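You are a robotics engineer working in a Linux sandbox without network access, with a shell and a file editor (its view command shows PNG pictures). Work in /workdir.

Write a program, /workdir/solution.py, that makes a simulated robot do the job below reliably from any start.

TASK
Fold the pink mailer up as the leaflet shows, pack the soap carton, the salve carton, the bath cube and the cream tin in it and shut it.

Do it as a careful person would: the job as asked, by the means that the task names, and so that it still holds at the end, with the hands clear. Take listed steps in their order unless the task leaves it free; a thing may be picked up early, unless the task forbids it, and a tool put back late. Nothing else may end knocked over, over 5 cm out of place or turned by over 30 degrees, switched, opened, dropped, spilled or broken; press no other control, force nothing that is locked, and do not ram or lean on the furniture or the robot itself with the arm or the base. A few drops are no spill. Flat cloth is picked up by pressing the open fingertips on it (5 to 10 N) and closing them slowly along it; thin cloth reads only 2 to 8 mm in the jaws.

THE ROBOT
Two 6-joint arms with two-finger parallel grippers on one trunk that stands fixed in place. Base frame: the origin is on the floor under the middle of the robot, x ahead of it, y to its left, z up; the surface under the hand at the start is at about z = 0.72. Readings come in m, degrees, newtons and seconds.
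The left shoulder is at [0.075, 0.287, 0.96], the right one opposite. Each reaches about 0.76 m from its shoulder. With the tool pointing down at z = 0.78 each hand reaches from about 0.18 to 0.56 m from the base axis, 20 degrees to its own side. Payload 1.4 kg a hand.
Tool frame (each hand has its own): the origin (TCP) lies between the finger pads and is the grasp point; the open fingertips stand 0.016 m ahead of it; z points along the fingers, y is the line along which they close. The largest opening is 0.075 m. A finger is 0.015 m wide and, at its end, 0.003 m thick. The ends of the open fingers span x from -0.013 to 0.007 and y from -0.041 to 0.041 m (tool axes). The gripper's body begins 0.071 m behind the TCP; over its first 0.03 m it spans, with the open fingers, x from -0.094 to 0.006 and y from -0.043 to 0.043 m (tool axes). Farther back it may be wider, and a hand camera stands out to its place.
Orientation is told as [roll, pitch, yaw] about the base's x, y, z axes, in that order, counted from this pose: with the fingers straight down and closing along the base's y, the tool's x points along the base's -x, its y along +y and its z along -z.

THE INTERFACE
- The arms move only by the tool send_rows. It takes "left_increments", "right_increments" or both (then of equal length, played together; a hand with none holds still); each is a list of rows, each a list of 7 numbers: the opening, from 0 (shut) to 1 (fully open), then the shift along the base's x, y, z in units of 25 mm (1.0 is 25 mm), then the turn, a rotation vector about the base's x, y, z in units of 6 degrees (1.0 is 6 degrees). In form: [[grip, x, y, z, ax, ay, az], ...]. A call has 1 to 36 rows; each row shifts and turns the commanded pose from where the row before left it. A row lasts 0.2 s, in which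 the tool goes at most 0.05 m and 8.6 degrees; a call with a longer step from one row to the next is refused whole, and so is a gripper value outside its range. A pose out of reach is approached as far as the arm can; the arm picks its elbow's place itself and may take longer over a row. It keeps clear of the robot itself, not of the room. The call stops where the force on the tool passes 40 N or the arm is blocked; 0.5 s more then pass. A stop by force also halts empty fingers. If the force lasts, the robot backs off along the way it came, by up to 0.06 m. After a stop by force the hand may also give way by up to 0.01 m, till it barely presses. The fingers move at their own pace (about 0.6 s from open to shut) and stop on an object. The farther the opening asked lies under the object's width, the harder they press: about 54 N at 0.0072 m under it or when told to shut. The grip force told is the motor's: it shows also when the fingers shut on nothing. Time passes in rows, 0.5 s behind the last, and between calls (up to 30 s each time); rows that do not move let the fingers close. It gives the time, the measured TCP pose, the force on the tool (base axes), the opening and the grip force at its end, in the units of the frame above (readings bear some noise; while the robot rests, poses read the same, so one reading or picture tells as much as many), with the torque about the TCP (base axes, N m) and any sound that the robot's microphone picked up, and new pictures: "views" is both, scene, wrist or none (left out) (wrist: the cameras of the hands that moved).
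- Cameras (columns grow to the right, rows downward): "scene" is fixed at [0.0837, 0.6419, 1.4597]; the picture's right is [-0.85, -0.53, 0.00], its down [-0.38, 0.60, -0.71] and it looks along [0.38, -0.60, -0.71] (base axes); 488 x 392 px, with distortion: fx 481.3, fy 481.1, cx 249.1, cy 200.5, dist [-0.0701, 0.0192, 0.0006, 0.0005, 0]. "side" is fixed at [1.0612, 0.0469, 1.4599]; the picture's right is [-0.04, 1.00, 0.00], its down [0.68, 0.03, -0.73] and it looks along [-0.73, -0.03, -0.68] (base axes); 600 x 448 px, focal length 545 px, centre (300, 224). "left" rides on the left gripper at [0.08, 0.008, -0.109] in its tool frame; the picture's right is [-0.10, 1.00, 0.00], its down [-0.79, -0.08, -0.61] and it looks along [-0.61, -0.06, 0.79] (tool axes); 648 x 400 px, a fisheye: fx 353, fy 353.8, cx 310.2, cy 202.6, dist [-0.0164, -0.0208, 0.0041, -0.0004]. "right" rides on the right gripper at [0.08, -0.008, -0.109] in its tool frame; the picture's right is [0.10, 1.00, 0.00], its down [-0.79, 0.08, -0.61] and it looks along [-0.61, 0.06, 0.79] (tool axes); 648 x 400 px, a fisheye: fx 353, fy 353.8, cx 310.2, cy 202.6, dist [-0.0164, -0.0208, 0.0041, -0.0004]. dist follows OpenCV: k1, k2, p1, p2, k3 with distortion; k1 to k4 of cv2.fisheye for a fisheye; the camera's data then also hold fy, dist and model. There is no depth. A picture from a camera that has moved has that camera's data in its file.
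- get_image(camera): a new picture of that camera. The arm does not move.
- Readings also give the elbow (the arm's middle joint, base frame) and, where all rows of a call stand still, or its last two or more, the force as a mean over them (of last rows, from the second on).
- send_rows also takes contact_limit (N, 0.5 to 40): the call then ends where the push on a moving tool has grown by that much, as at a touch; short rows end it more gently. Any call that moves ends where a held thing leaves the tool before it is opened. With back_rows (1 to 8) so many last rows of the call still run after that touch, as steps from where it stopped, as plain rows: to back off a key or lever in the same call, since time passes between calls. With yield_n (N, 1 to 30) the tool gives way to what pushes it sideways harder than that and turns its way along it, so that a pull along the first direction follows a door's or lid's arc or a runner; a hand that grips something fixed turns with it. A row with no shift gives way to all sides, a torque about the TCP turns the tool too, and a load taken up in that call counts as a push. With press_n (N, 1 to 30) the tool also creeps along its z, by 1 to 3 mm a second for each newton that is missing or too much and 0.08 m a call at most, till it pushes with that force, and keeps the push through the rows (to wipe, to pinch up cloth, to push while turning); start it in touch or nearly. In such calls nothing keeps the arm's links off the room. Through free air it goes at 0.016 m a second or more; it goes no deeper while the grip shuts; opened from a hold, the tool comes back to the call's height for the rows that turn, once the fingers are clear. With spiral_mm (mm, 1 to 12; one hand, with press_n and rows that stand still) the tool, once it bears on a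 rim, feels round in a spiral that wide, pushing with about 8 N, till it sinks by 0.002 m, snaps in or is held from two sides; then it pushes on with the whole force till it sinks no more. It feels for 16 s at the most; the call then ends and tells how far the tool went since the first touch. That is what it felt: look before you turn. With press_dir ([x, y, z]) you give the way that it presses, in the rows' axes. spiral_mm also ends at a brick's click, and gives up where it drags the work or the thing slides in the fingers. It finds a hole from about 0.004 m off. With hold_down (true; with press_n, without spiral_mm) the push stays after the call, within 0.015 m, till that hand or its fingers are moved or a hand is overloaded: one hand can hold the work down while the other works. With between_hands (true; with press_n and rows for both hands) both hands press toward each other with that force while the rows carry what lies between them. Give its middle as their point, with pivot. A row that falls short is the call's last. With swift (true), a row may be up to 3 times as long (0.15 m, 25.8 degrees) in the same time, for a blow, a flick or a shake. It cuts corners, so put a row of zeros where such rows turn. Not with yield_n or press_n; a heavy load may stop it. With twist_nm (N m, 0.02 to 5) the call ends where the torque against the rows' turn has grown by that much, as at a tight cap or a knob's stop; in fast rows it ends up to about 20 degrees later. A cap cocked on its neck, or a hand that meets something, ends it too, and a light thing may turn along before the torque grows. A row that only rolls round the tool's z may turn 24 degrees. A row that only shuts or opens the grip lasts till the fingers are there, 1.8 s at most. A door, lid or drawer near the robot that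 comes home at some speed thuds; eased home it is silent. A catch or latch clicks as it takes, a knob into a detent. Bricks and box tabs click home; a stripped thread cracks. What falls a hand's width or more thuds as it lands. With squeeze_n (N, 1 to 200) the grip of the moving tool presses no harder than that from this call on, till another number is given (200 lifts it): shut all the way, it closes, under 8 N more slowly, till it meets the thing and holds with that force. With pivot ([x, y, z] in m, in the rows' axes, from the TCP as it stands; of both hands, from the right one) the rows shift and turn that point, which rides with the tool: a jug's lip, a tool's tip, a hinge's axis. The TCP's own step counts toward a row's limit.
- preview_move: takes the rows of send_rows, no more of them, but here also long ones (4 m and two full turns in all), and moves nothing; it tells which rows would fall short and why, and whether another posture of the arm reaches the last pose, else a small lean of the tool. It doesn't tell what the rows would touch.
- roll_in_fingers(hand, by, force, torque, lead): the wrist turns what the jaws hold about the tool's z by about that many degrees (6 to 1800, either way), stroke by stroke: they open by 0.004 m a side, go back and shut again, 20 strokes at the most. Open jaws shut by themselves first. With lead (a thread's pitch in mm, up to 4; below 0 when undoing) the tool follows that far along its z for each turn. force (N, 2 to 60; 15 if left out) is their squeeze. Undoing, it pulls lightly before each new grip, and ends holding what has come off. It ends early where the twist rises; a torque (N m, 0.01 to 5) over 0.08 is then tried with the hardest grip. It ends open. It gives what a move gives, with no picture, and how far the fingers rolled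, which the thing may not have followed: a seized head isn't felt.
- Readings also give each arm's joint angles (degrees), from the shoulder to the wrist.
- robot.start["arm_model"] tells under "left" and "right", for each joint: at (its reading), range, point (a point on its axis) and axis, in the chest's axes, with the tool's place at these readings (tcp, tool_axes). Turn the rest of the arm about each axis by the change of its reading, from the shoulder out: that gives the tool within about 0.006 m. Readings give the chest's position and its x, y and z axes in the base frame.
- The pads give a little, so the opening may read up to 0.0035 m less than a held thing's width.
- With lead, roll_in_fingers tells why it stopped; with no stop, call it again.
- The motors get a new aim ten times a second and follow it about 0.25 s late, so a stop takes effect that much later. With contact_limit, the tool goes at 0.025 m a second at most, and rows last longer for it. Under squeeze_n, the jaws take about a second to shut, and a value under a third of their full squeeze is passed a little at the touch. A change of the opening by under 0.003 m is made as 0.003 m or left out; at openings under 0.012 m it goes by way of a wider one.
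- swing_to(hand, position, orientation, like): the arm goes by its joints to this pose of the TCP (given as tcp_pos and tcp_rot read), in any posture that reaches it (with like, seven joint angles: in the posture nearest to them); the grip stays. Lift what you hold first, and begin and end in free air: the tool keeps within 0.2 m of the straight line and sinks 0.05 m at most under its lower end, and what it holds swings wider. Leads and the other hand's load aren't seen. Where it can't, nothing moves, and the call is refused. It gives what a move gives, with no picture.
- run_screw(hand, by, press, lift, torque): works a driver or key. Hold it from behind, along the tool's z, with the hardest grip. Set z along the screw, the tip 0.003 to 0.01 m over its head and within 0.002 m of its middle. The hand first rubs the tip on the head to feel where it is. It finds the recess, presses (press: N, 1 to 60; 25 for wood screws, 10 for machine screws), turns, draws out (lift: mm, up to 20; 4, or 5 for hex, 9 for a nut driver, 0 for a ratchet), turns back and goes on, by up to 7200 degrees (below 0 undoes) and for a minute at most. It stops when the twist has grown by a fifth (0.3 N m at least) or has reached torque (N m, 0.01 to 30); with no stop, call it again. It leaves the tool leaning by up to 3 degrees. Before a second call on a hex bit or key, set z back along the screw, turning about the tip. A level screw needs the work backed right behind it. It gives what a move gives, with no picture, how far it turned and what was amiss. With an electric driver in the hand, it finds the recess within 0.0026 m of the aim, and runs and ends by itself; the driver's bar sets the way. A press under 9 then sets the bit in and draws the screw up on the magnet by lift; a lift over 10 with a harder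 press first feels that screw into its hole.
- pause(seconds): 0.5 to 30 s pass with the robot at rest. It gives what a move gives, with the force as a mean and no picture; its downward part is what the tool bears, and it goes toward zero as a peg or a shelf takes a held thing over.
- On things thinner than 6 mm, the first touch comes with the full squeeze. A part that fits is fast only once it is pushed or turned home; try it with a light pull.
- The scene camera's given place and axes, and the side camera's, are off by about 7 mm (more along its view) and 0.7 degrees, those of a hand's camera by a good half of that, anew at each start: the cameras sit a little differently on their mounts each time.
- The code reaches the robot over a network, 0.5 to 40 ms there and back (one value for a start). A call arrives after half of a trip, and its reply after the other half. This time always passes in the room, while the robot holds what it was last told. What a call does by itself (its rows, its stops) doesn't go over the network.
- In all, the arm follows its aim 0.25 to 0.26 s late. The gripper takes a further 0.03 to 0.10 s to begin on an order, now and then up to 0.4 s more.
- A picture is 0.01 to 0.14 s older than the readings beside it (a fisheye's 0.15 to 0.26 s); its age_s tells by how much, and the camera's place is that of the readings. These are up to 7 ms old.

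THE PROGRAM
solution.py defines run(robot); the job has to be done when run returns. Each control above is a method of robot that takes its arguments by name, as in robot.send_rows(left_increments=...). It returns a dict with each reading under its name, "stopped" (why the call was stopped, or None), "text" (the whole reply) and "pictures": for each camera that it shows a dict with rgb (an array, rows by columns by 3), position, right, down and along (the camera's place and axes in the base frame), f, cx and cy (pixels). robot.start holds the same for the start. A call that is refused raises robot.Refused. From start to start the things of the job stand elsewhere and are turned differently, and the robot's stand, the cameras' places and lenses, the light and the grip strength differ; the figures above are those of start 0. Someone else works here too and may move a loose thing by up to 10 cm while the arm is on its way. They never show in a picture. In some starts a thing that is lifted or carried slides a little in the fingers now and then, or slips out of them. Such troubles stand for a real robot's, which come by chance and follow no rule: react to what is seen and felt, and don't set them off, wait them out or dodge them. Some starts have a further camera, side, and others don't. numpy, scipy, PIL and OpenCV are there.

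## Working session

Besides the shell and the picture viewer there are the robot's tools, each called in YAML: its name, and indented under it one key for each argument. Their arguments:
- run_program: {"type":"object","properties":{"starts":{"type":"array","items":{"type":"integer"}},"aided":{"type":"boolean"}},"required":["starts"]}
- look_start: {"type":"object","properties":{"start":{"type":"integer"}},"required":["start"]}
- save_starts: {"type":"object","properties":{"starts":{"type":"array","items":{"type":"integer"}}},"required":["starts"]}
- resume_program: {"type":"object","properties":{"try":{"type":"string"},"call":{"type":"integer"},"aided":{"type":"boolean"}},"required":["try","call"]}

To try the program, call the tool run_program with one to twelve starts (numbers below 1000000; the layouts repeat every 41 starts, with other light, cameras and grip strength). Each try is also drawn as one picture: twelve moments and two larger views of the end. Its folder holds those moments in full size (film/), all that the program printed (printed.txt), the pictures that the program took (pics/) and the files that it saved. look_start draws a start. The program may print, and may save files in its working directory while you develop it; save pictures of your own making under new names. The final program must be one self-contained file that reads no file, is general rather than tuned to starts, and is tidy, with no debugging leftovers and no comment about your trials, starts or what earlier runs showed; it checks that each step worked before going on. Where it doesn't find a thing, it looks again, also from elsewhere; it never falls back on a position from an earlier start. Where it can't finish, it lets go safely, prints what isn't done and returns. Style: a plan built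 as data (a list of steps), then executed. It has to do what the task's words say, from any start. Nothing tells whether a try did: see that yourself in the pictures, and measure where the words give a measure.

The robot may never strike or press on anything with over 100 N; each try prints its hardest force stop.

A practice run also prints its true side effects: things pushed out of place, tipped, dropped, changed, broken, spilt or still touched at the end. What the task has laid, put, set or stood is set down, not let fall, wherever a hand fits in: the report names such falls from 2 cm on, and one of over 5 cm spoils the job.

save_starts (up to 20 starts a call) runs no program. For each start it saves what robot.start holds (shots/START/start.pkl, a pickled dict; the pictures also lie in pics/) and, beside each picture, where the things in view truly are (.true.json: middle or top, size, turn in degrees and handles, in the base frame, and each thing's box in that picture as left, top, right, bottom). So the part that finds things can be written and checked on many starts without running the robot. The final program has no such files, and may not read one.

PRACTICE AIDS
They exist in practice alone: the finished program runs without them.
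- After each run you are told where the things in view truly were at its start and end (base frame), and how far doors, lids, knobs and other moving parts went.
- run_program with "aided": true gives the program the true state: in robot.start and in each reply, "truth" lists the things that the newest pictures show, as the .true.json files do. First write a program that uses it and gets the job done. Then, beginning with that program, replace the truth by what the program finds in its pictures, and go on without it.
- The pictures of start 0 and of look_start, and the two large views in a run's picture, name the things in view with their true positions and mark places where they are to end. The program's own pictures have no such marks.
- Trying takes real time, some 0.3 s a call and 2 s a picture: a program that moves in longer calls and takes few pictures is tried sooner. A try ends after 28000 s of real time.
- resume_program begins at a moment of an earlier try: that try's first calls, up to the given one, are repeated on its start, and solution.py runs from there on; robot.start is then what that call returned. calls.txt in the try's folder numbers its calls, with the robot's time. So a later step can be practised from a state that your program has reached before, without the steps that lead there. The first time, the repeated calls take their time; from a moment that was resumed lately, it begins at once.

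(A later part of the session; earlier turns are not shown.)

```bash
cd /workdir; cat dev/body.py dev/things.py
```

```text
from kin import *
from scipy.spatial import cKDTree
from scipy.spatial.distance import cdist

# ---------------------------------------------------------------- moving the hands
# Poses are those of the point between the fingers' ends, with the tool's axes, in
# the world: the base's frame, raised to the table.

HANDS = ('left', 'right')
TABLE = frame(origin=(0, 0, 720))
TIPS = frame(origin=(0, 0, 15.5))
OPEN = 75.0
TRUNK = np.array([155.0, 131.0])
STIFFNESS = np.array([78.0, 78.0, 78.0, 10.0, 10.0, 10.0])
FRICTION = np.array([0.25, 0.76, 0.28, 0.15, 0.34, 0.35])


FINGER = np.array([(0, -6, 6, 2.5), (15, -19, 7, 5), (35, -37, 8, 10), (50, -53, 9, 17), (63, -84, 10, 28)], float)


class Trouble(Exception):
    """A step did not go as planned."""


def block(*spans, step=14.0):
    """Points on the faces of a box."""
    axes = [np.linspace(a, b, math.ceil((b - a) / step) + 1) for a, b in spans]
    grid = np.stack(np.meshgrid(*axes), -1).reshape(-1, 3)
    return grid[np.any([(grid[:, i] == a) | (grid[:, i] == b) for i, (a, b) in enumerate(spans)], 0)]


def finger_points(opening):
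    points = []
    for depth in (0, 7, 15, 25, 35, 43, 50, 57, 63):
        low, high, thick = (np.interp(depth, FINGER[:, 0], FINGER[:, i]) for i in (1, 2, 3))
        for x in np.linspace(low, high, 3 + depth // 15):
            points += [(x, s * (opening / 2 + y), -depth) for s in (1, -1) for y in (0, thick)]
    return np.array(points)


@functools.lru_cache(maxsize=None)
def hand_shape(opening, side):
    """Balls (x, y, z, radius) that stand for the gripper, in the frame of its tips."""
    wide = max(30 + opening / 2, 66 - opening / 2)
    points = np.concatenate([finger_points(opening), block((-94, 10), (-wide, wide), (-88, -68), step=20),
                             block((-94, 6), (-43, 43), (-102, -88), step=20)])
    balls = [(-44, 0, -depth, 31) for depth in (120, 140, 160, 185)] + [(-80, 0, -112, 18), (86, -8 * side, -138, 19)]
    balls += [(x, -8 * side, -138, 7) for x in range(-10, 70, 10)]
    return np.concatenate([np.c_[points, np.zeros(len(points))], balls])


def gap(first, second):
    return (cdist(first[:, :3], second[:, :3]) - first[:, 3:] - second[:, 3]).min()


def trunk_gap(shape):
    """What is left of the room that the robot keeps between an arm and its own trunk."""
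    beyond = shape[:, [0, 2]] - TRUNK
    return (np.linalg.norm(np.maximum(beyond, 0), axis=1) + np.minimum(beyond.max(1), 0) - shape[:, 3]).min() - 12


class Hand:
    """One arm with what is known of its errors, and what it was last told."""

    def __init__(self, name, start):
        self.name = name
        self.side = 1 if name == 'right' else -1
        self.arm = Arm(start['arm_model'][name], np.array(start['chest position']))
        self.mount = inverse(tool_pose(start, name) @ TIPS) @ camera_pose(start['pictures'][name])
        self.way = np.zeros(6)
        self.force = np.zeros(6)
        self.set_errors(np.zeros(18))
        self.read(start)
        self.aim = tool_pose(start, name)
        self.goal, self.opening = self.pose, min(OPEN, self.width)
        self.wanted = self.joints

    def set_errors(self, errors):
        """Offsets of the joints, of the camera on the hand and of the arm's foot: six numbers each."""
        self.errors = errors
        self.offsets = errors[:6] * [0, 1, 1, 1, 1, 1]
        foot = frame(origin=self.arm.points[0])
        self.base = self.foot = inverse(TABLE) @ foot @ nudge(errors[12:]) @ inverse(foot)
        self.camera = self.mount @ nudge(errors[6:12])

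    def read(self, reply):
        self.joints = self.arm.joints(tool_pose(reply, self.name))
        self.width = 1000 * reply[self.name + '_grip_width']
        self.felt = np.array(reply[self.name + '_contact_force'])

    def pose_at(self, joints):
        return self.base @ self.arm.chain(joints + self.offsets)[0] @ TIPS

    @property
    def pose(self):
        return self.pose_at(self.joints)

    def joints_for(self, pose):
        joints = self.arm.joints(inverse(self.base) @ pose @ inverse(TIPS))
        return None if joints is None else joints - self.offsets

    def margin(self, pose):
        return self.arm.margin(self.joints_for(pose))

    def shape(self, pose, opening):
        """Balls that stand for the hand and its arm, in the world."""
        hand = hand_shape(2 * round(float(opening) / 2), self.side)
        tool, points, axes = self.arm.chain(self.joints_for(pose) + self.offsets)
        _, shoulder, elbow, wrist, yoke, _ = carry(self.base, points)
        centre = carry(self.base @ tool, self.arm.centre)
        links = [np.c_[np.linspace(shoulder, elbow, 8), np.full(8, 36)], np.c_[np.linspace(elbow, wrist, 9), np.full(9, 36)],
                 [(*wrist, 45), (*(centre + 65 * unit(yoke - centre)), 37), (*(wrist + centre) / 2, 36)]]
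        return np.concatenate([np.c_[carry(pose, hand[:, :3]), hand[:, 3]], *links])

    def levers(self, joints):
        """The joints' torques for a unit push of the tips along, and a unit twist about, each of the world's axes."""
        tool, points, axes = self.arm.chain(joints)
        return np.c_[np.cross(axes, (tool @ TIPS)[:3, 3] - points) / 1000, axes]

    def lacking(self):
        """The further push at the tips that would make up for the joints' lag."""
        give = np.degrees(self.levers(self.joints)[:, :3] / STIFFNESS[:, None])
        return np.linalg.solve(give.T @ give + 0.004 * np.eye(3), give.T @ (self.wanted - self.joints))

    def rows_to(self, pose, opening, force):
        """Rows that bring the tips to a pose and push there, led ahead by the joints' friction and give."""
        joints = self.joints_for(pose)
        self.way = np.clip(self.way + (joints - self.wanted) / 0.03, -1, 1)
        lead = FRICTION * self.way + np.degrees(self.levers(joints) @ force / STIFFNESS)
        aim = self.arm.chain(joints + lead)[0]
        step = np.r_[(aim - self.aim)[:3, 3] / 25, turn_of(aim[:3, :3] @ self.aim[:3, :3].T) / 6]
        self.aim, self.wanted, self.goal, self.opening, self.force = aim, joints, pose, opening, force
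        return [min(1.0, max(0.0, opening / OPEN)), *step]


class Body:
    """Both hands."""

    def __init__(self, robot):
        self.robot = robot
        self.hands = {name: Hand(name, robot.start) for name in HANDS}
        self.left, self.right = self.hands.values()
        self.reply = robot.start

    def lay_out(self, paths, speed):
        """Cuts paths of (pose, opening, force) into steps of one row, the same number for each hand."""
        steps = {hand: [(hand.goal, hand.opening, hand.force)] for hand in paths}
        for index in range(max(map(len, paths.values()))):
            legs, count = {}, 1
            for hand, path in paths.items():
                begin = steps[hand][-1]
                point = path[index] if index < len(path) else begin
                point = point if isinstance(point, tuple) else (point,)
                end = tuple(old if new is None else np.asarray(new, float)
                            for old, new in zip(begin, point + (None, None)))
                far = np.linalg.norm((end[0] - begin[0])[:3, 3]) / speed
                round_ = np.linalg.norm(turn_of(end[0][:3, :3] @ begin[0][:3, :3].T)) / min(8.0, 2 + speed / 4)
                count = max(count, math.ceil(max(far, round_, np.linalg.norm((end[2] - begin[2]) * [1, 1, 1, 5, 5, 5]) / 4)))
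                legs[hand] = begin, end
            for hand, (begin, end) in legs.items():
                for share in np.arange(1, count + 1) / count:
                    steps[hand].append((blend(begin[0], end[0], share), begin[1] + share * (end[1] - begin[1]),
                                        begin[2] + share * (end[2] - begin[2])))
        return {hand: list_[1:] for hand, list_ in steps.items()}

    def check(self, steps):
        """Raises where a hand would not reach, or the arms would meet."""
        for hand, list_ in steps.items():
            for pose, opening, _ in list_:
                if hand.margin(pose) < 1 or trunk_gap(hand.shape(pose, opening)) < 0:
                    raise Trouble(f'the {hand.name} hand cannot reach {pose[:3, 3].round()}')
        shapes = {hand: hand.shape(hand.goal, hand.opening) for hand in self.hands.values()}
        least = min(8.0, gap(*shapes.values()) - 1)
        for index in range(len(next(iter(steps.values())))):
            shapes.update({hand: hand.shape(*list_[index][:2]) for hand, list_ in steps.items()})
            if gap(*shapes.values()) < least:
                raise Trouble('the arms would meet')

    def move(self, paths, speed=30.0, wait=0, views='none', **options):
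        steps = self.lay_out(paths, speed)
        self.check(steps)
        rows = {hand: [] for hand in steps}
        for index in range(len(next(iter(steps.values())))):
            new = {hand: hand.rows_to(*list_[index]) for hand, list_ in steps.items()}
            parts = math.ceil(max(max(np.linalg.norm(row[1:4]) / 1.95, np.linalg.norm(row[4:]) / 1.4, 1e-9)
                                  for row in new.values()))
            for hand, row in new.items():
                rows[hand] += [[float(row[0]), *(float(v) / parts for v in row[1:])]] * parts
        for list_ in rows.values():
            list_ += [[list_[-1][0], 0, 0, 0, 0, 0, 0]] * wait
        total = len(next(iter(rows.values())))
        for first in range(0, total, 36):
            calls = {hand.name + '_increments': list_[first:first + 36] for hand, list_ in rows.items()}
            reply = self.robot.send_rows(views=views if first + 36 >= total else 'none', **calls, **options)
            self.take(reply)
            if reply['stopped'] or any('out of reach' in key for key in reply):
                for hand in rows:
                    hand.aim, hand.goal, hand.wanted = tool_pose(reply, hand.name), hand.pose, hand.joints
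                    hand.force = np.zeros(6)
                raise Trouble(f'a move was stopped: {reply["stopped"]}')
        return reply

    def route(self, hand, poses):
        """Poses along a way through these, on which the joints turn evenly; None where one is out of reach."""
        if min(map(hand.margin, poses)) < 1:
            return None
        way = []
        for a, b in zip(poses, poses[1:]):
            first, last = hand.joints_for(a), hand.joints_for(b)
            count = math.ceil(max(np.linalg.norm((b - a)[:3, 3]) / 30, np.abs(last - first).max() / 6, 1e-9))
            way += [hand.pose_at(first + share * (last - first)) for share in np.arange(1, count + 1) / count] + [b]
        return way

    def room(self, hand, pose, opening, things):
        """How far the hand and its arm keep from the things, the table, the trunk and the other arm."""
        shape = hand.shape(pose, opening)
        other = self.left if hand is self.right else self.right
        near = things.query(shape[:, :3], distance_upper_bound=100)[0]
        return min((near - shape[:, 3]).min(), (shape[:, 2] - shape[:, 3]).min(), trunk_gap(shape),
                   gap(shape, other.shape(other.goal, other.opening)) - 6)

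    def find_way(self, hand, pose, opening, points):
        """A clear way to a pose: straight, over the top, or round by poses drawn at random."""
        def raised(base, height, aside=0):
            return frame(base[:3, :3], [base[0, 3], base[1, 3] - hand.side * aside, max(height, base[2, 3])])

        def detours():
            yield []
            for aside in (0, 60, 120):
                for height in (70, 110, 150, 200):
                    yield [raised(here, height, aside), raised(pose, height, aside)]
            for _ in range(150):
                yield [frame(turn(draw.normal(0, 12, 3)) @ end[:3, :3], end[:3, 3] + draw.normal([-30, -40 * hand.side, 60], 45))
                       for end in (here, pose)]

        if hand.margin(pose) < 1:
            raise Trouble(f'the {hand.name} hand cannot reach {pose[:3, 3].round()}')
        here, things, draw = hand.goal, cKDTree(points), np.random.default_rng(0)
        ends = [(end, self.room(hand, end, opening, things) - 1.5) for end in (here, pose)]
        for between in detours():
            way = self.route(hand, [here, *between, pose])
            if way and all(self.room(hand, step, opening, things) >= min(
                    18, *(room + np.linalg.norm((step - end)[:3, 3]) / 8 for end, room in ends))
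                    for step in way[len(way) // 2::4] + way):
                return way
        raise Trouble(f'no clear way for the {hand.name} hand to {pose[:3, 3].round()}')

    def take(self, reply):
        self.reply = reply
        for hand in self.hands.values():
            hand.read(reply)
from geo import *

# ---------------------------------------------------------------- the things
# The mailer's frame: the origin is on the table under the middle of the bottom,
# x points to its right side, y to its back, z up.

CARD = 2.7


def mirrored(half):
    return half + [(-x, y) for x, y in reversed(half) if x]


def arc(x, y, radius, begin, end, count=5):
    return [(x + radius * math.cos(a), y + radius * math.sin(a)) for a in np.radians(np.linspace(begin, end, count))]


def die_cut():
    """Panels as name: (parent, point of the crease, its axis, outline in the flat blank)."""
    panels = {
        'bottom': (None, (0, 0), Z, mirrored([(98.3, -54), (98.3, 54)])),
        'front': ('bottom', (0, -54), -X, mirrored(arc(0, -112, 11, 90, 0) + [(95, -112), (95, -54)])),
        'back': ('bottom', (0, 54), X, mirrored([(95, 54), (95, 111.7)])),
        'lid': ('back', (0, 111.7), X, mirrored([(87, 111.7), (87, 216.2)])),
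        'tuck': ('lid', (0, 216.2), X, mirrored([(82, 216.2)] + arc(64, 249.3, 18, 0, 90))),
    }
    ear = [(95, 57), (145, 57), (145, 96), (120, 110), (95, 110)]
    wing = [(87, 115), (103, 119), (118, 131), (130, 147.5), (136, 161), (136, 192), (87, 211)]
    inner = [(163, 51), (219.7, 50), (219.7, 39), (222.3, 37), (222.3, 20), (219.7, 18)]
    inner += [(x, -y) for x, y in reversed(inner)]
    for side, s in (('right ', 1), ('left ', -1)):
        def own(points, sy=1):
            return [(s * x, sy * y) for x, y in points]
        panels.update({
            side + 'front ear': ('front', (s * 95, 0), -s * Y, own(ear, -1)),
            side + 'back ear': ('back', (s * 95, 0), -s * Y, own(ear)),
            side + 'outer': ('bottom', (s * 98.3, 0), -s * Y,
                             own([(98.3, -55.3), (156.3, -55.3), (156.3, 55.3), (98.3, 55.3)])),
            side + 'top': (side + 'outer', (s * 156.3, 0), -s * Y, own([(156.3, -51), (163, -51), (163, 51), (156.3, 51)])),
            side + 'inner': (side + 'top', (s * 163, 0), -s * Y, own(inner)),
            side + 'wing': ('lid', (s * 87, 0), -s * Y, own(wing)),
        })
    return panels


def round_about(outline, step):
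    """Evenly spaced points along an outline, and its direction at each."""
    corners, points, along = np.array(outline, float), [], []
    for a, b in zip(corners, np.roll(corners, -1, 0)):
        count = max(1, round(np.linalg.norm(b - a) / step))
        points += [a + (b - a) * index / count for index in range(count)]
        along += [(b - a) / count] * count
    return np.array(points), np.array(along)


def lifted(points, height):
    return np.c_[points, np.full(len(points), height)]


class Form:
    """Hinged slabs of one thickness, with points on their rims, round their faces and all over them."""

    def __init__(self, parts, thickness):
        self.parts, self.thickness = parts, thickness
        rims, self.faces, clouds = [], [], []
        for index, (_, _, _, outline) in enumerate(parts.values()):
            ring, along = round_about(outline, 5.0)
            for height in (0, thickness):
                rims.append(np.c_[lifted(ring + along / 2, height), lifted(unit(along), 0),
                                  lifted(np.full(len(ring), thickness - 2 * height), index)])
            layers = np.linspace(0, thickness, 3 + int(thickness / 2))
            self.faces += [(index, lifted(round_about(outline, 12.0)[0], height)) for height in layers]
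            rims += [np.array([[*corner, height, *Z, 0, index]]) for corner in outline for height in layers[2:-2:2]]
            contour = np.array(outline, np.float32)
            inner = [(x, y) for x in np.arange(ring[:, 0].min() + 3, ring[:, 0].max(), 7.0)
                     for y in np.arange(ring[:, 1].min() + 3, ring[:, 1].max(), 7.0)
                     if cv2.pointPolygonTest(contour, (x, y), False) > 0]
            clouds.append(lifted(lifted(np.r_[inner, ring], thickness - CARD / 2), index))
        rims, clouds = np.concatenate(rims), np.concatenate(clouds)
        self.rim, self.along, self.across, self.rim_part = rims[:, :3], rims[:, 3:6], rims[:, 6], rims[:, 7].astype(int)
        self.cloud, self.cloud_part = clouds[:, :3], clouds[:, 3].astype(int)
        self.loops = np.concatenate([loop for _, loop in self.faces])
        self.loop_part = np.concatenate([[index] * len(loop) for index, loop in self.faces])
        self.loop_ends = np.cumsum([len(loop) for _, loop in self.faces])[:-1]
        self.creases = list(parts)[1:]
        self.carries = np.array([[crease in self.line(name) for crease in self.creases] for name in parts], bool)

    def line(self, name):
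        """A part and all that it hangs on."""
        return [name] + self.line(self.parts[name][0]) if name else []

    def poses(self, angles):
        """The motion of each part out of the flat form."""
        poses = {}
        for name, (parent, point, axis, _) in self.parts.items():
            poses[name] = poses[parent] @ about((*point, CARD / 2), axis * angles.get(name, 0)) if parent else np.eye(4)
        return poses


BLANK = Form(die_cut(), CARD)


def solid(length, width, height):
    """A block, or with no width a round tin."""
    outline = mirrored([(length / 2, -width / 2), (length / 2, width / 2)]) if width else arc(0, 0, length / 2, 15, 360, 24)
    return Form({'body': (None, (0, 0), Z, outline)}, height)


def on_table(x, y, yaw, z=0.0):
    return frame(turn(Z * yaw), (x, y, z))


def yaw_of(pose):
    return math.degrees(math.atan2(pose[1, 0], pose[0, 0]))


class Thing:
    """Where a thing is thought to be, and how far its creases are bent."""

    def __init__(self, name, form, pose, angles=None):
        self.name, self.form, self.pose = name, form, pose
        self.angles = dict.fromkeys(form.creases, 0.0) | (angles or {})

    def changed(self, pose=None, angles=None):
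        return Thing(self.name, self.form, self.pose if pose is None else pose, self.angles | (angles or {}))

    def part_poses(self):
        return self.pose @ np.array(list(self.form.poses(self.angles).values()))

    def place(self, points, parts):
        poses = self.part_poses[parts]
        return np.einsum('nij,nj->ni', poses[:, :3, :3], points) + poses[:, :3, 3]

    def points(self):
        return self.place(self.form.cloud, self.form.cloud_part)
```

```bash
cd /workdir; cat dev/sight.py dev/calib.py
```

```text
from things import *

# ---------------------------------------------------------------- seeing
# Colours are told by red = log(R / G), blue = log(B / G) and the brightest channel.

COLOURS = {
    'mailer': (lambda r, b, light: (r > 0.11) & (b > -0.1 - 0.15 * r) & (b < 0.1) & (light > np.where(r > 0.33, 48, 75)), (1, -1, 0)),
    'mat': (lambda r, b, light: (r < -0.04) & (b < -0.06) & (b > -0.31) & (light > 30), None),
    'soap carton': (lambda r, b, light: (r < 0.03) & (r > -0.3) & (b < -0.33) & (light > 50), (0.6, 0.6, -1)),
    'salve carton': (lambda r, b, light: (r > 0.03) & (b < -0.3 - 0.7 * r) & (light > 80), (1, 0, -0.8)),
    'bath cube': (lambda r, b, light: (r > 0.05) & (b > 0.11) & (light > 70), (0.3, -1, 0.8)),
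    'cream tin': (lambda r, b, light: (r < 0.02) & (b > 0.05) & (light > 70), (0, -0.4, 1)),
}
GOODS = tuple(COLOURS)[2:]


class View:
    """A picture, its camera's pose in the world and how well that is known (mm, degrees)."""

    def __init__(self, picture, pose, doubt, balls=(), hand=None):
        self.picture, self.pose, self.doubt, self.hand = picture, pose, doubt, hand
        self.grain = 1.25 * max(pose[2, 3], 150) / picture['f']
        self.rgb = picture['rgb'].astype(np.float32)
        soft = cv2.GaussianBlur(self.rgb, (0, 0), 0.8)
        logs, light = np.log(soft + 6), soft.max(-1)
        self.masks = {name: test(logs[..., 0] - logs[..., 1], logs[..., 2] - logs[..., 1], light)
                      for name, (test, _) in COLOURS.items()}
        robot = (light < 85).astype(np.uint8)
        for *centre, radius in balls:
            far = np.linalg.norm(centre - pose[:3, 3])
            if (centre - pose[:3, 3]) @ pose[:3, 2] > 0.4 * far:
                cv2.circle(robot, self.pixels(centre).astype(int).tolist(), int(picture['f'] * (radius + 14) / far), 1, -1)
        self.robot, self.glare, self.known = robot > 0, soft.min(-1) > 200, {}

    def corrected(self, by):
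        view = copy.copy(self)
        view.pose = shifted(self.pose, by)
        return view

    def pixels(self, points):
        return project(self.picture, self.pose, points)

    def evidence(self, name):
        """1 where a thing shows, -1 where it does not, 0 where something may hide it."""
        if name not in self.known:
            hidden = self.robot & ~self.masks['mat']
            hidden |= self.glare if name in GOODS else np.any([self.masks[other] for other in GOODS], 0)
            self.known[name] = np.where(self.masks[name], 1, np.where(hidden, 0, -1)).astype(np.float32)
        return self.known[name]

    def draw(self, thing):
        mask = np.zeros(self.rgb.shape[:2], np.uint8)
        form = thing.form
        corners = np.round(16 * self.pixels(thing.place(form.loops, form.loop_part))).astype(np.int32)
        for loop in np.split(corners, form.loop_ends):
            cv2.fillPoly(mask, [loop], 255, shift=4)
        return mask

    def agreement(self, thing):
        """The areas (square mm) in the thing's outline that show it, and that show something else."""
        inside = self.evidence(thing.name)[self.draw(thing) > 0]
        return self.grain ** 2 * np.array([np.count_nonzero(inside > 0), np.count_nonzero(inside < 0)])

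    def match_edges(self, thing, reach):
        """The rim points on the thing's outline, its normals there, and the pixels where the picture has that edge."""
        form = thing.form
        rim = thing.place(form.rim, form.rim_part)
        spots = self.pixels(rim)
        along = unit(self.pixels(thing.place(form.rim + form.along, form.rim_part)) - spots)
        normals = np.c_[along[:, 1], -along[:, 0]]
        ahead, behind, far_ahead, far_behind = sample(
            self.draw(thing), spots + np.array([1.5, -1.5, 4, -4])[:, None, None] * normals, 128)
        normals[ahead > behind] *= -1
        twins = self.pixels(thing.place(form.rim + np.outer(form.across, Z), form.rim_part))
        keep = np.flatnonzero((np.minimum(ahead, behind) < 60) & (np.maximum(ahead, behind) > 200)
                              & (np.minimum(far_ahead, far_behind) < 30) & (((twins - spots) * normals).sum(1) <= 0))
        if not len(keep):
            return keep, rim[keep], normals[keep], spots[keep]
        steps = np.arange(-reach - 3, reach + 3.1, 0.5)
        line = spots[keep, None] + steps[:, None] * normals[keep, None]
        signal = sample(self.rgb @ np.array(COLOURS[thing.name][1], np.float32), line)
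        shows = sample(self.evidence(thing.name), line)
        drop = np.where((shows[:, :-12] > 0.5) & (shows[:, 12:] < -0.5), signal[:, 4:-8] - signal[:, 8:-4], 0)
        steps, rows = steps[6:-6], np.arange(len(keep))
        best = (np.minimum(drop, 0.2 * drop + 24) / (1 + (steps / reach) ** 2)).argmax(1)
        window = np.clip(best[:, None] + np.arange(-3, 4), 0, len(steps) - 1)
        weights = np.maximum(drop[rows[:, None], window] - 0.5 * drop[rows, best][:, None], 0) + 1e-9
        found = spots[keep] + ((weights * steps[window]).sum(1) / weights.sum(1))[:, None] * normals[keep]
        strong = drop[rows, best] > 10
        return keep[strong], rim[keep[strong]], normals[keep[strong]], found[strong]

    def equations(self, thing, reach):
        """How far the outline is off at each edge point, and how that changes with the thing and with the camera."""
        reach = max(3, round(reach / self.grain))
        index, points, normals, found = self.match_edges(thing, reach)
        spots, form = self.pixels(points), thing.form
        slope = np.stack([((self.pixels(points + 0.1 * axis) - spots) * normals).sum(1) / 0.1 for axis in (X, Y, Z)], 1)

        def turning(centre):
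            return np.radians(np.cross(points - centre, slope))

        columns = [slope[:, 0], slope[:, 1], turning(thing.pose[:3, 3])[:, 2]]
        for number, crease in enumerate(form.creases):
            (_, point, axis, _), pose = form.parts[crease], thing.part_poses[number + 1]
            columns.append(turning(carry(pose, (*point, CARD / 2))) @ pose[:3, :3] @ axis
                           * form.carries[form.rim_part[index], number])
        misses = ((found - spots) * normals).sum(1)
        weights = 0.7 / np.sqrt(1 + (5 * misses / reach) ** 2) / max(1.0, reach / 8)
        return (weights[:, None] * np.stack(columns, 1), -weights[:, None] * np.c_[slope, turning(self.pose[:3, 3])],
                weights * misses)


def shifted(pose, six):
    """A pose moved along and turned about the world's axes, round its own origin."""
    return frame(turn(six[3:]) @ pose[:3, :3], pose[:3, 3] + six[:3])


def fit(thing, views, doubt, reaches):
    """Fits a thing's outline to the pictures, within the doubts on its x, y, yaw and creases and on the cameras.

    Gives the thing, each camera's correction, and the inverse covariance of all that.
    """
    count = len(doubt)
    prior = 1 / np.concatenate([doubt] + [np.repeat(view.doubt, 3) for view in views]) ** 2
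    change, now = np.zeros(len(prior)), thing
    for reach in reaches:
        normal, pull = np.diag(prior), -prior * change
        for number, view in enumerate(views):
            own = np.r_[:count, count + 6 * number:count + 6 * number + 6]
            by_thing, by_camera, misses = view.corrected(change[own[count:]]).equations(now, reach)
            slopes = np.c_[by_thing, by_camera]
            normal[np.ix_(own, own)] += slopes.T @ slopes
            pull[own] += slopes.T @ misses
        change += np.linalg.solve(normal, pull)
        now = thing.changed(shifted(thing.pose, np.r_[change[:2], 0, 0, 0, change[2]]),
                            {name: thing.angles[name] + by for name, by in zip(thing.form.creases, change[3:count])})
    return now, change[count:].reshape(-1, 6), normal


def agreement(thing, views):
    return sum(view.agreement(thing) for view in views)


def merit(thing, views):
    return agreement(thing, views) @ [1, -1] / len(views)


CELL = 5.0
GROUND = np.stack(np.meshgrid(np.arange(100, 900, CELL), np.arange(-650, 650, CELL), indexing='ij'), -1)


def from_above(views, image, height):
    """Each view's image laid out on the level plane at that height."""
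    plane = np.dstack([GROUND, np.full(GROUND.shape[:2], height)])
    return np.array([sample(image(view), view.pixels(plane)) for view in views])


def search(thing, views, yaws, allowed=1.0):
    """The thing at the place on the table where the pictures show most of it."""
    local = carry(inverse(thing.pose), thing.points)
    base = thing.pose[2, 3]
    levels = np.round(local[:, 2] / 20) * 20
    layers = {level: from_above(views, lambda view: view.evidence(thing.name), base + level).sum(0)
              for level in np.unique(levels)}
    if thing.name in GOODS:
        layers = {level: layer - 0.7 * cv2.blur(layer, (19, 19)) for level, layer in layers.items()}
    half, best = int(np.hypot(*local[:, :2].T).max() / CELL) + 1, []
    for yaw in yaws:
        cells = np.round(carry(on_table(0, 0, yaw), local)[:, :2] / CELL).astype(int) + half
        score = 0
        for level, layer in layers.items():
            kernel = np.zeros((2 * half + 1, 2 * half + 1), np.float32)
            np.add.at(kernel, tuple(cells[levels == level].T), 1)
            score = score + cv2.filter2D(layer, -1, kernel, borderType=cv2.BORDER_CONSTANT)
        score = np.where(allowed, score, -1e9)
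        best.append((score.max(), yaw, *GROUND[np.unravel_index(score.argmax(), score.shape)]))
    _, yaw, x, y = max(best)
    return thing.changed(on_table(x, y, yaw, base))


def near(point, radius):
    return np.linalg.norm(GROUND - point[:2], axis=-1) < radius


def try_angles(thing, views, creases):
    """The thing with these creases bent as suits the pictures best; in doubt they stay."""
    for crease in creases:
        options = [thing] + [thing.changed(angles={crease: angle}) for angle in range(-10, 131, 10)]
        thing = max(options, key=lambda option: merit(option, views) - 60 * (option is not options[0])
                    - abs(option.angles[crease] - options[0].angles[crease]))
    return thing


def follow(expected, views, loose=()):
    """Fits the mailer near where it is expected, or anywhere if it is not there. Gives it and the cameras' corrections."""
    doubt = [12, 12, 5] + [25 if crease in loose else 3 for crease in BLANK.creases]

    def settle(guess, rounds):
        guess = fit(guess, views, np.minimum(doubt, 12), (20, 14, 10))[0]
        for _ in range(rounds):
            guess = try_angles(guess, views, loose)
        guess = guess.changed(angles={name: angle for name, angle in expected.angles.items() if name not in loose})
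        return fit(guess, views, doubt, (14, 10, 7, 5, 4, 3, 3))[:2]

    found = settle(expected, 1)
    right, wrong = agreement(found[0], views)
    if wrong > 0.06 * right:
        yaws = yaw_of(expected.pose) + np.arange(-60, 61, 5)
        guesses = search(expected, views, yaws, near(expected.pose[:3, 3], 150)), try_angles(expected, views, loose)
        best = max((settle(guess, 2) for guess in guesses), key=lambda result: merit(result[0], views))
        if merit(best[0], views) > merit(found[0], views) + 0.02 * right / len(views):
            return best
    return found


SIZES = {'soap carton': (62, 42, 20), 'salve carton': (68, 22, 20), 'bath cube': (36, 36, 22), 'cream tin': (44, 0, 19)}
FORMS = {name: solid(*size) for name, size in SIZES.items()}


def find_item(item, views, allowed):
    """The item where the pictures show it within that part of the table, or None."""
    round_ = not SIZES[item.name][1]
    item = search(item, views, [0] if round_ else range(0, 180, 10), allowed)
    item, corrections, _ = fit(item, views, [10, 10, 0.01 if round_ else 15], (10, 7, 5, 4, 3, 3))
    areas = np.array([view.corrected(by).agreement(item) for view, by in zip(views, corrections)])
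    shown = (areas[:, 0] > 250) & (areas[:, 0] > areas[:, 1])
    missed = (areas[:, 1] > 500) & (areas[:, 1] > 4 * areas[:, 0])
    return item if shown.sum() > missed.sum() else None


def map_table(views, blank):
    """The mat's near edge, where the free room behind the blank ends, and the mat's right and left edge."""
    mat = from_above(views, lambda view: view.masks['mat'].astype(np.float32), 0).sum(0) > 0.5
    free = mat.astype(np.uint8)
    for x, y in np.round((blank.points[:, :2] - GROUND[0, 0]) / CELL).astype(int):
        cv2.circle(free, (int(y), int(x)), 3, 1, -1)
    labels = cv2.connectedComponents(cv2.morphologyEx(free, cv2.MORPH_OPEN, np.ones((5, 5))))[1]
    row, column = np.round((blank.pose[:2, 3] - GROUND[0, 0]) / CELL).astype(int)
    free = labels == labels[row, column]
    xs, ys, mat = GROUND[:, 0, 0], GROUND[0, :, 1], mat & free
    begins = np.percentile(xs[mat.argmax(0)][mat.any(0)], 30)
    right, left = ys[mat.sum(0) > 20][[0, -1]]
    free = cv2.morphologyEx(free.astype(np.uint8), cv2.MORPH_CLOSE, np.ones((15, 15)))
    free[-1] = 0
    ends = xs[row + free[row:].argmin(0)][np.abs(ys - blank.pose[1, 3]) < 160]
    return begins, np.percentile(ends, 25), right, left
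from sight import *
from body import *
from scipy.optimize import least_squares

# ---------------------------------------------------------------- calibration

ERROR_DOUBTS = np.repeat([3.0, 3.0, 3.0, 0.5, 6.0, 1.5], 3)
POSTURE_DOUBTS = np.repeat([0.9, 0.25], 3)
WIDE, NARROW = (40, 30, 20, 12, 8, 5, 4, 3), (12, 8, 5, 4, 3)


def locate_camera(view, blank):
    """The camera's pose as the flat blank tells it, and the covariance of that; None if the blank does not fit."""
    _, (correction,), normal = fit(blank, [view], np.full(3 + len(BLANK.creases), 1e-3), WIDE)
    found = view.corrected(correction)
    right, wrong = found.agreement(blank)
    if right < 15000 or wrong > 0.05 * right or len(found.match_edges(blank, 3)[0]) < 70:
        return None
    return found.pose, np.linalg.inv(normal[-6:, -6:])


def calibrate(hands, sightings):
    """Sets the hands' errors from (hand or None, joints or given pose, located pose, covariance) of each picture.

    Gives the motion that brings the blank and the located cameras to their true places, and the typical miss.
    """
    weights = [np.linalg.cholesky(np.linalg.inv(covariance + np.diag(POSTURE_DOUBTS ** 2 * (1 if hand else 25)))).T
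               for hand, _, _, covariance in sightings]

    def misses(numbers):
        for hand, errors in zip(hands, numbers[3:].reshape(2, -1)):
            hand.set_errors(errors)
        motion, found = on_table(*numbers[:3]), []
        for (hand, reading, located, _), weight in zip(sightings, weights):
            told, seen = hand.pose_at(reading) @ hand.camera if hand else reading, motion @ located
            found.append(weight @ np.r_[(told - seen)[:3, 3], turn_of(told[:3, :3] @ seen[:3, :3].T)])
        found = np.array(found)
        return np.r_[(found / (1 + (found ** 2).sum(1, keepdims=True) / 30) ** 0.25).ravel(),
                     numbers[3:] / np.tile(ERROR_DOUBTS, 2)]

    numbers = least_squares(misses, np.r_[0, 0, 0, hands[0].errors, hands[1].errors], max_nfev=12, x_scale=1.0).x
    return on_table(*numbers[:3]), np.median(np.abs(misses(numbers)[:6 * len(sightings)]))
```

```bash
cd /workdir; cat dev/job.py
```

```text
from calib import *

# ---------------------------------------------------------------- the job's state, and looking at it


def tilted(yaw=0, out=0, back=0):
    """A hand that points down with its camera toward -y, turned by yaw, its top then leant toward +x and +y."""
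    return turn([-back, out, 0]) @ turn(Z * (90 + yaw)) @ DOWN


def at(point, rotation, tip=(0, 0, 0)):
    """The hand's pose that brings one of its own points to a point."""
    return frame(rotation, np.asarray(point, float) - rotation @ np.asarray(tip, float))


def moved(pose, x=0, y=0, z=0):
    return frame(origin=(x, y, z)) @ pose


def drawn_back(pose, by):
    return pose @ frame(origin=-by * Z)


def load(*force):
    """A waypoint that only changes the push."""
    return None, None, force


def jaws(opening):
    """A waypoint that only changes the opening."""
    return None, opening


LID_ROOM = block((-150, 150), (-170, 200), (0, 215), step=25)


class Job:
    """The robot, and what it knows of the things on the table."""

    def __init__(self, robot):
        self.robot, self.body = robot, Body(robot)
        self.fixed = {name: inverse(TABLE) @ camera_pose(picture)
                      for name, picture in robot.start['pictures'].items() if name not in HANDS}
        self.calibrated = False
        self.mailer, self.items, self.packed = None, {}, set()
        self.near, self.far, self.right, self.left = 100.0, 900.0, -650.0, 650.0
        self.keep_free = np.zeros((0, 2))
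        self.watching = {}

    def require(self, condition, complaint):
        if not condition:
            raise Trouble(complaint)

    def move(self, paths, **options):
        for hand in paths:
            self.watching.pop(hand.name, None)
        return self.body.move(paths, **options)

    def pause(self, seconds):
        self.body.take(self.robot.pause(seconds=seconds))

    def obstacles(self, but=None):
        wall = block((self.far, self.far), (self.right, self.left), (0, 300), step=20)
        things = [self.mailer, *(item for name, item in self.items.items() if name != but)]
        return np.concatenate([wall + np.outer(wall[:, 2], X) / 5, *(thing.points for thing in things)])

    def travel(self, hand, pose, opening, speed=40.0, wait=0, but=None, held=None):
        way = self.body.find_way(hand, pose, held or opening, self.obstacles(but))
        self.move({hand: [(step, opening, np.zeros(6)) for step in way]}, speed=speed, wait=wait)

    def view(self, camera, picture=None):
        picture = picture or self.robot.get_image(camera=camera)['pictures'][camera]
        hand = self.body.hands.get(camera)
        balls = np.concatenate([arm.shape(arm.pose, arm.width) for arm in self.body.hands.values() if arm is not hand])
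        balls = balls[(balls[:, 3] > 0) | (np.arange(len(balls)) % 5 == 0)]
        if hand:
            return View(picture, hand.pose @ hand.camera, (1.2, 0.3) if self.calibrated else (30, 5), balls, hand)
        return View(picture, self.fixed[camera], (0.7, 0.1) if self.calibrated else (7, 0.7), balls)

    def views(self, hands):
        return [self.view(camera) for camera in (*(hand.name for hand in hands), *self.fixed)]

    def watch_pose(self, hand):
        """A pose beside the mailer, clear of its lid's swing, from which the hand's camera sees much of it."""
        picture, centre = self.robot.start['pictures'][hand.name], self.mailer.pose[:3, 3]
        options = []
        for heading, far, height, lean in itertools.product((55, 70, 85, 100), (200, 240), (130, 170), (15, 25, 35)):
            swing = turn(Z * hand.side * heading)
            pose = frame(swing @ turn(-Y * lean) @ DOWN, centre + swing @ [-far, 0, height])
            if hand.margin(pose) > 8:
                column, row = project(picture, pose @ hand.camera, self.mailer.points[::10]).T
                options.append((np.mean((row > 0) & (row < 200) & (column > 0) & (column < 648)) - far / 2000, pose))
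        things = cKDTree(np.r_[self.obstacles(), carry(self.mailer.pose, LID_ROOM)])
        for _, pose in sorted(options, key=lambda option: -option[0]):
            if self.body.room(hand, pose, 0, things) > 22:
                return pose
        raise Trouble(f'there is no place for the {hand.name} hand to watch from')

    def stand_back(self, *hands):
        """Brings the hands to where they watch the mailer."""
        for hand in hands:
            then = self.watching.get(hand.name)
            if then is None or np.abs(carry(then, LID_ROOM) - carry(self.mailer.pose, LID_ROOM)).max() > 18:
                self.travel(hand, self.watch_pose(hand), 0, wait=1)
                self.watching[hand.name] = self.mailer.pose

    def look(self, hands, loose=()):
        """Finds the mailer anew, with these creases taken as unknown. Gives how far it was off, and the views."""
        views, before = self.views(hands), self.mailer
        found = follow(before, views, loose)[0]
        right, wrong = agreement(found, views)
        self.mailer = before.changed(found.pose, {crease: found.angles[crease] for crease in loose})
        self.require(right > 4 * wrong + 2000, 'the mailer is not seen well')
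        return np.abs(carry(found.pose, BLANK.cloud[:300:20]) - carry(before.pose, BLANK.cloud[:300:20])).max(), views

    def survey(self, loose=()):
        hands = list(self.body.hands.values())
        self.stand_back(*hands)
        return self.look(hands, loose)[1]

    def on_mat(self, margin=0):
        x, y = GROUND[..., 0], GROUND[..., 1]
        return (x > self.near + margin) & (x < self.far - margin) & (y > self.right + margin) & (y < self.left - margin)

    def find_items(self, views, names):
        """Looks for these items all over the table; gives the names of those that do not show."""
        found = {name: find_item(Thing(name, FORMS[name], np.eye(4)), views, self.on_mat(-30)) for name in names}
        self.items.update({name: item for name, item in found.items() if item})
        return [name for name, item in found.items() if not item]

    def seek_items(self, names):
        """Looks for these items from above either side of the table till all are found."""
        missing = self.find_items(self.views([]), names)
        for aside, ahead in ((300, 330), (420, 400), (220, 400), (380, 280)):
            for hand in self.body.hands.values() if missing else ():
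                with contextlib.suppress(Trouble):
                    self.travel(hand, frame(turn(-Y * 20) @ DOWN, (ahead, -hand.side * aside, 150)), OPEN, wait=1)
                    missing = self.find_items([self.view(hand.name)], missing)
        self.require(not missing, f'the {" and the ".join(missing)} cannot be found')

    def calibration_poses(self, hand, draw):
        """Poses of many kinds from which the hand's camera sees a good part of the flat blank."""
        picture, centre = self.robot.start['pictures'][hand.name], self.mailer.pose[:3, 3]
        things = cKDTree(self.obstacles())
        for _ in range(4000):
            rotation = turn([hand.side * draw.uniform(-15, 55), draw.uniform(-35, 15), 0]) @ turn(
                Z * hand.side * draw.uniform(-70, 110)) @ DOWN
            pose = frame(rotation, centre + draw.uniform([-120, -50, 65], [100, 200, 170]) * [1, -hand.side, 1])
            if hand.margin(pose) > 8 and pose[0, 3] < centre[0] + 100:
                column, row = project(picture, pose @ hand.camera, carry(self.mailer.pose, BLANK.rim)).T
                seen = (row > 0) & (row < 240) & (column > 0) & (column < 648)
                if seen.mean() > 0.5 and np.ptp(BLANK.rim[seen, 0]) > 300 and self.body.room(hand, pose, OPEN, things) > 55:
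                    yield pose

    def get_bearings(self):
        """Finds the blank, works out the errors of arms and cameras from pictures of it, and maps the table."""
        hands, stiff = list(self.body.hands.values()), np.r_[30, 30, 10, np.full(len(BLANK.creases), 0.01)]
        self.calibrated = False
        views = self.views(hands)
        self.mailer = fit(search(Thing('mailer', BLANK, np.eye(4)), views, range(-180, 180, 5)), views, stiff, WIDE)[0]
        self.far = self.mailer.pose[0, 3] + 290
        shots, draw = [], np.random.default_rng(0)

        def note(view, camera):
            located = locate_camera(view, self.mailer)
            if located:
                shots.append((camera, view, view.hand.joints if view.hand else view.pose, *located))

        for view, camera in zip(views, (*HANDS, *self.fixed)):
            note(view, camera)
        for hand, other in (hands, hands[::-1]):
            self.stand_back(other)
            for pose in itertools.islice(self.calibration_poses(hand, draw), 22):
                if sum(shot[0] == hand.name for shot in shots) < 11:
                    with contextlib.suppress(Trouble):
                        self.travel(hand, pose, OPEN, wait=1)
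                        note(self.view(hand.name), hand.name)
        self.stand_back(*hands)
        for camera in (*HANDS, *self.fixed):
            note(self.view(camera), camera)
        self.require(all(sum(shot[0] == name for shot in shots) > 5 for name in HANDS), 'the blank is not seen well')
        motion, miss = calibrate(hands, [(view.hand, *rest) for _, view, *rest in shots])
        for hand in hands:
            hand.goal = hand.pose_at(hand.wanted)
        self.mailer = self.mailer.changed(motion @ self.mailer.pose)
        self.require(miss < 1.2, 'the pictures of the blank do not agree')
        located = {}
        for camera, view, _, pose, _ in shots:
            view.pose, view.doubt = motion @ pose, (1.2, 0.3)
            located[camera] = view.pose
        self.fixed = {camera: located[camera] for camera in self.fixed if camera in located}
        self.calibrated = True
        views = [shot[1] for shot in shots]
        self.near, self.far, self.right, self.left = map_table(views, self.mailer)
        missing = self.find_items(views, GOODS)
        if missing:
            self.seek_items(missing)

    def let_go(self):
        """Takes all push off, opens the fingers a little and draws the hands back from whatever they touch."""
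        for hand in self.body.hands.values():
            if hand.name not in self.watching:
                opening = min(OPEN, hand.width + 16)
                with contextlib.suppress(Trouble):
                    self.move({hand: [(hand.pose, None, np.zeros(6)), jaws(opening)]}, wait=2, squeeze_n=200)
                for pose in (moved(drawn_back(hand.goal, 55), z=10), moved(hand.goal, z=55), drawn_back(hand.goal, 30)):
                    with contextlib.suppress(Trouble):
                        self.move({hand: [pose]}, speed=10, wait=1)
                        break


class Side:
    """One hand at its side of the mailer. Poses are given as for the right side and are mirrored for the left."""

    def __init__(self, job, name):
        self.job, self.name, self.hand = job, name, job.body.hands[name]
        self.mirror, self.mirror_tool = np.diag([self.hand.side, 1, 1, 1]), np.diag([1, self.hand.side, 1, 1])

    @property
    def other(self):
        return Side(self.job, HANDS[self.name == 'left'])

    @property
    def axes(self):
        return (self.job.mailer.pose @ self.mirror)[:3, :3]

    @property
    def here(self):
        return self.mirror @ inverse(self.job.mailer.pose) @ self.hand.goal @ self.mirror_tool

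    def world(self, pose):
        return self.job.mailer.pose @ self.mirror @ pose @ self.mirror_tool

    def crease(self, name):
        return name if name in BLANK.creases else f'{self.name} {name}'

    def angle(self, name):
        return self.job.mailer.angles[self.crease(name)]

    def expect(self, angles):
        self.job.mailer = self.job.mailer.changed(angles={self.crease(name): angle for name, angle in angles.items()})

    def go(self, *waypoints, **options):
        """Moves through waypoints: poses, or (pose, opening, push) with None for what stays."""
        path = []
        for point in waypoints:
            pose, opening, force = ((point if isinstance(point, tuple) else (point,)) + (None, None))[:3]
            if force is not None:
                force = (np.r_[force, np.zeros(6)][:6].reshape(2, 3) @ self.axes.T * [[1], [self.hand.side]]).ravel()
            path.append((None if pose is None else self.world(pose), opening, force))
        return self.job.move({self.hand: path}, **options)

    def approach(self, pose, opening, confirm=False):
        """Travels to a pose by a clear way. With confirm it then makes sure that the mailer is still in its place."""
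        self.job.travel(self.hand, self.world(pose), opening, wait=int(confirm))
        if confirm:
            before = self.job.mailer
            self.job.require(self.job.look([self.hand])[0] < 12, 'the mailer has moved')
            self.job.mailer = before.changed(blend(before.pose, self.job.mailer.pose, 0.5))

    def track(self, poses, most=9.0, within=5.0):
        """Goes from pose to pose and pushes as much harder as it takes to get there."""
        force = self.axes.T @ self.hand.force[:3]
        for pose in poses:
            for _ in range(3):
                self.go((pose, None, force), speed=7)
                force = force + 0.9 * self.axes.T @ self.hand.lacking()
                force *= min(1, most / (np.linalg.norm(force) + 1e-9))
                if np.linalg.norm((self.hand.pose - self.hand.goal)[:3, 3]) < within:
                    break


def thinned(points):
    return 10.0 * np.unique(np.round(points / 10), axis=0)


class Rehearsal(Job):
    """A stand-in for the job that only notes, in the mailer's frame, the poses that actions take and the room they need."""

    def __init__(self, job):
        self.__dict__.update(job.__dict__)
        self.body = copy.copy(job.body)
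        self.body.hands = {name: copy.copy(hand) for name, hand in job.body.hands.items()}
        self.poses, self.room = [], np.zeros((0, 3))

    def move(self, paths, **options):
        room = [self.room, carry(inverse(self.mailer.pose), self.mailer.points)]
        for hand, path in paths.items():
            for pose, opening, _ in path:
                hand.width = hand.opening = hand.opening if opening is None else opening
                if pose is not None:
                    hand.goal, local = pose, inverse(self.mailer.pose) @ pose
                    self.poses.append((hand, local, hand.opening))
                    balls = hand_shape(2 * round(hand.opening / 2), hand.side)
                    room += [carry(local, balls[:, :3]) + np.outer(balls[:, 3], way) for way in (X, -X, Y, -Y, -Z)]
        self.room = thinned(np.concatenate(room))
        return {}

    def travel(self, hand, pose, opening, **options):
        self.move({hand: [(pose, opening, None)]})

    def look(self, hands, loose=()):
        return 0, []

    def skip(self, *_):
        pass

    require = stand_back = survey = pause = skip

    def slack(self, stance, floor=0.0):
        """What is to spare, roughly in degrees, with the mailer at that pose; the count ends once it is under floor."""
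        room = carry(stance, self.room)
        least = min((stance[0, 3] - self.near + 20) / 3, (self.far - (room[:, 0] - room[:, 2] / 5).max()) / 3)
        for index, (hand, local, opening) in enumerate(self.poses):
            pose = stance @ local
            least = min(least, hand.margin(pose), (pose[0, 3] - self.near + 42) / 3 if pose[2, 3] < 12 else 99)
            if least >= floor and pose[0, 3] < 420:
                least = min(least, trunk_gap(hand.shape(pose, opening)) / 1.5)
            if least < floor:
                self.poses.insert(0, self.poses.pop(index))
                break
        return least

    def footprint(self, stance):
        return carry(stance, self.room[self.room[:, 2] < 40])[:, :2]
```

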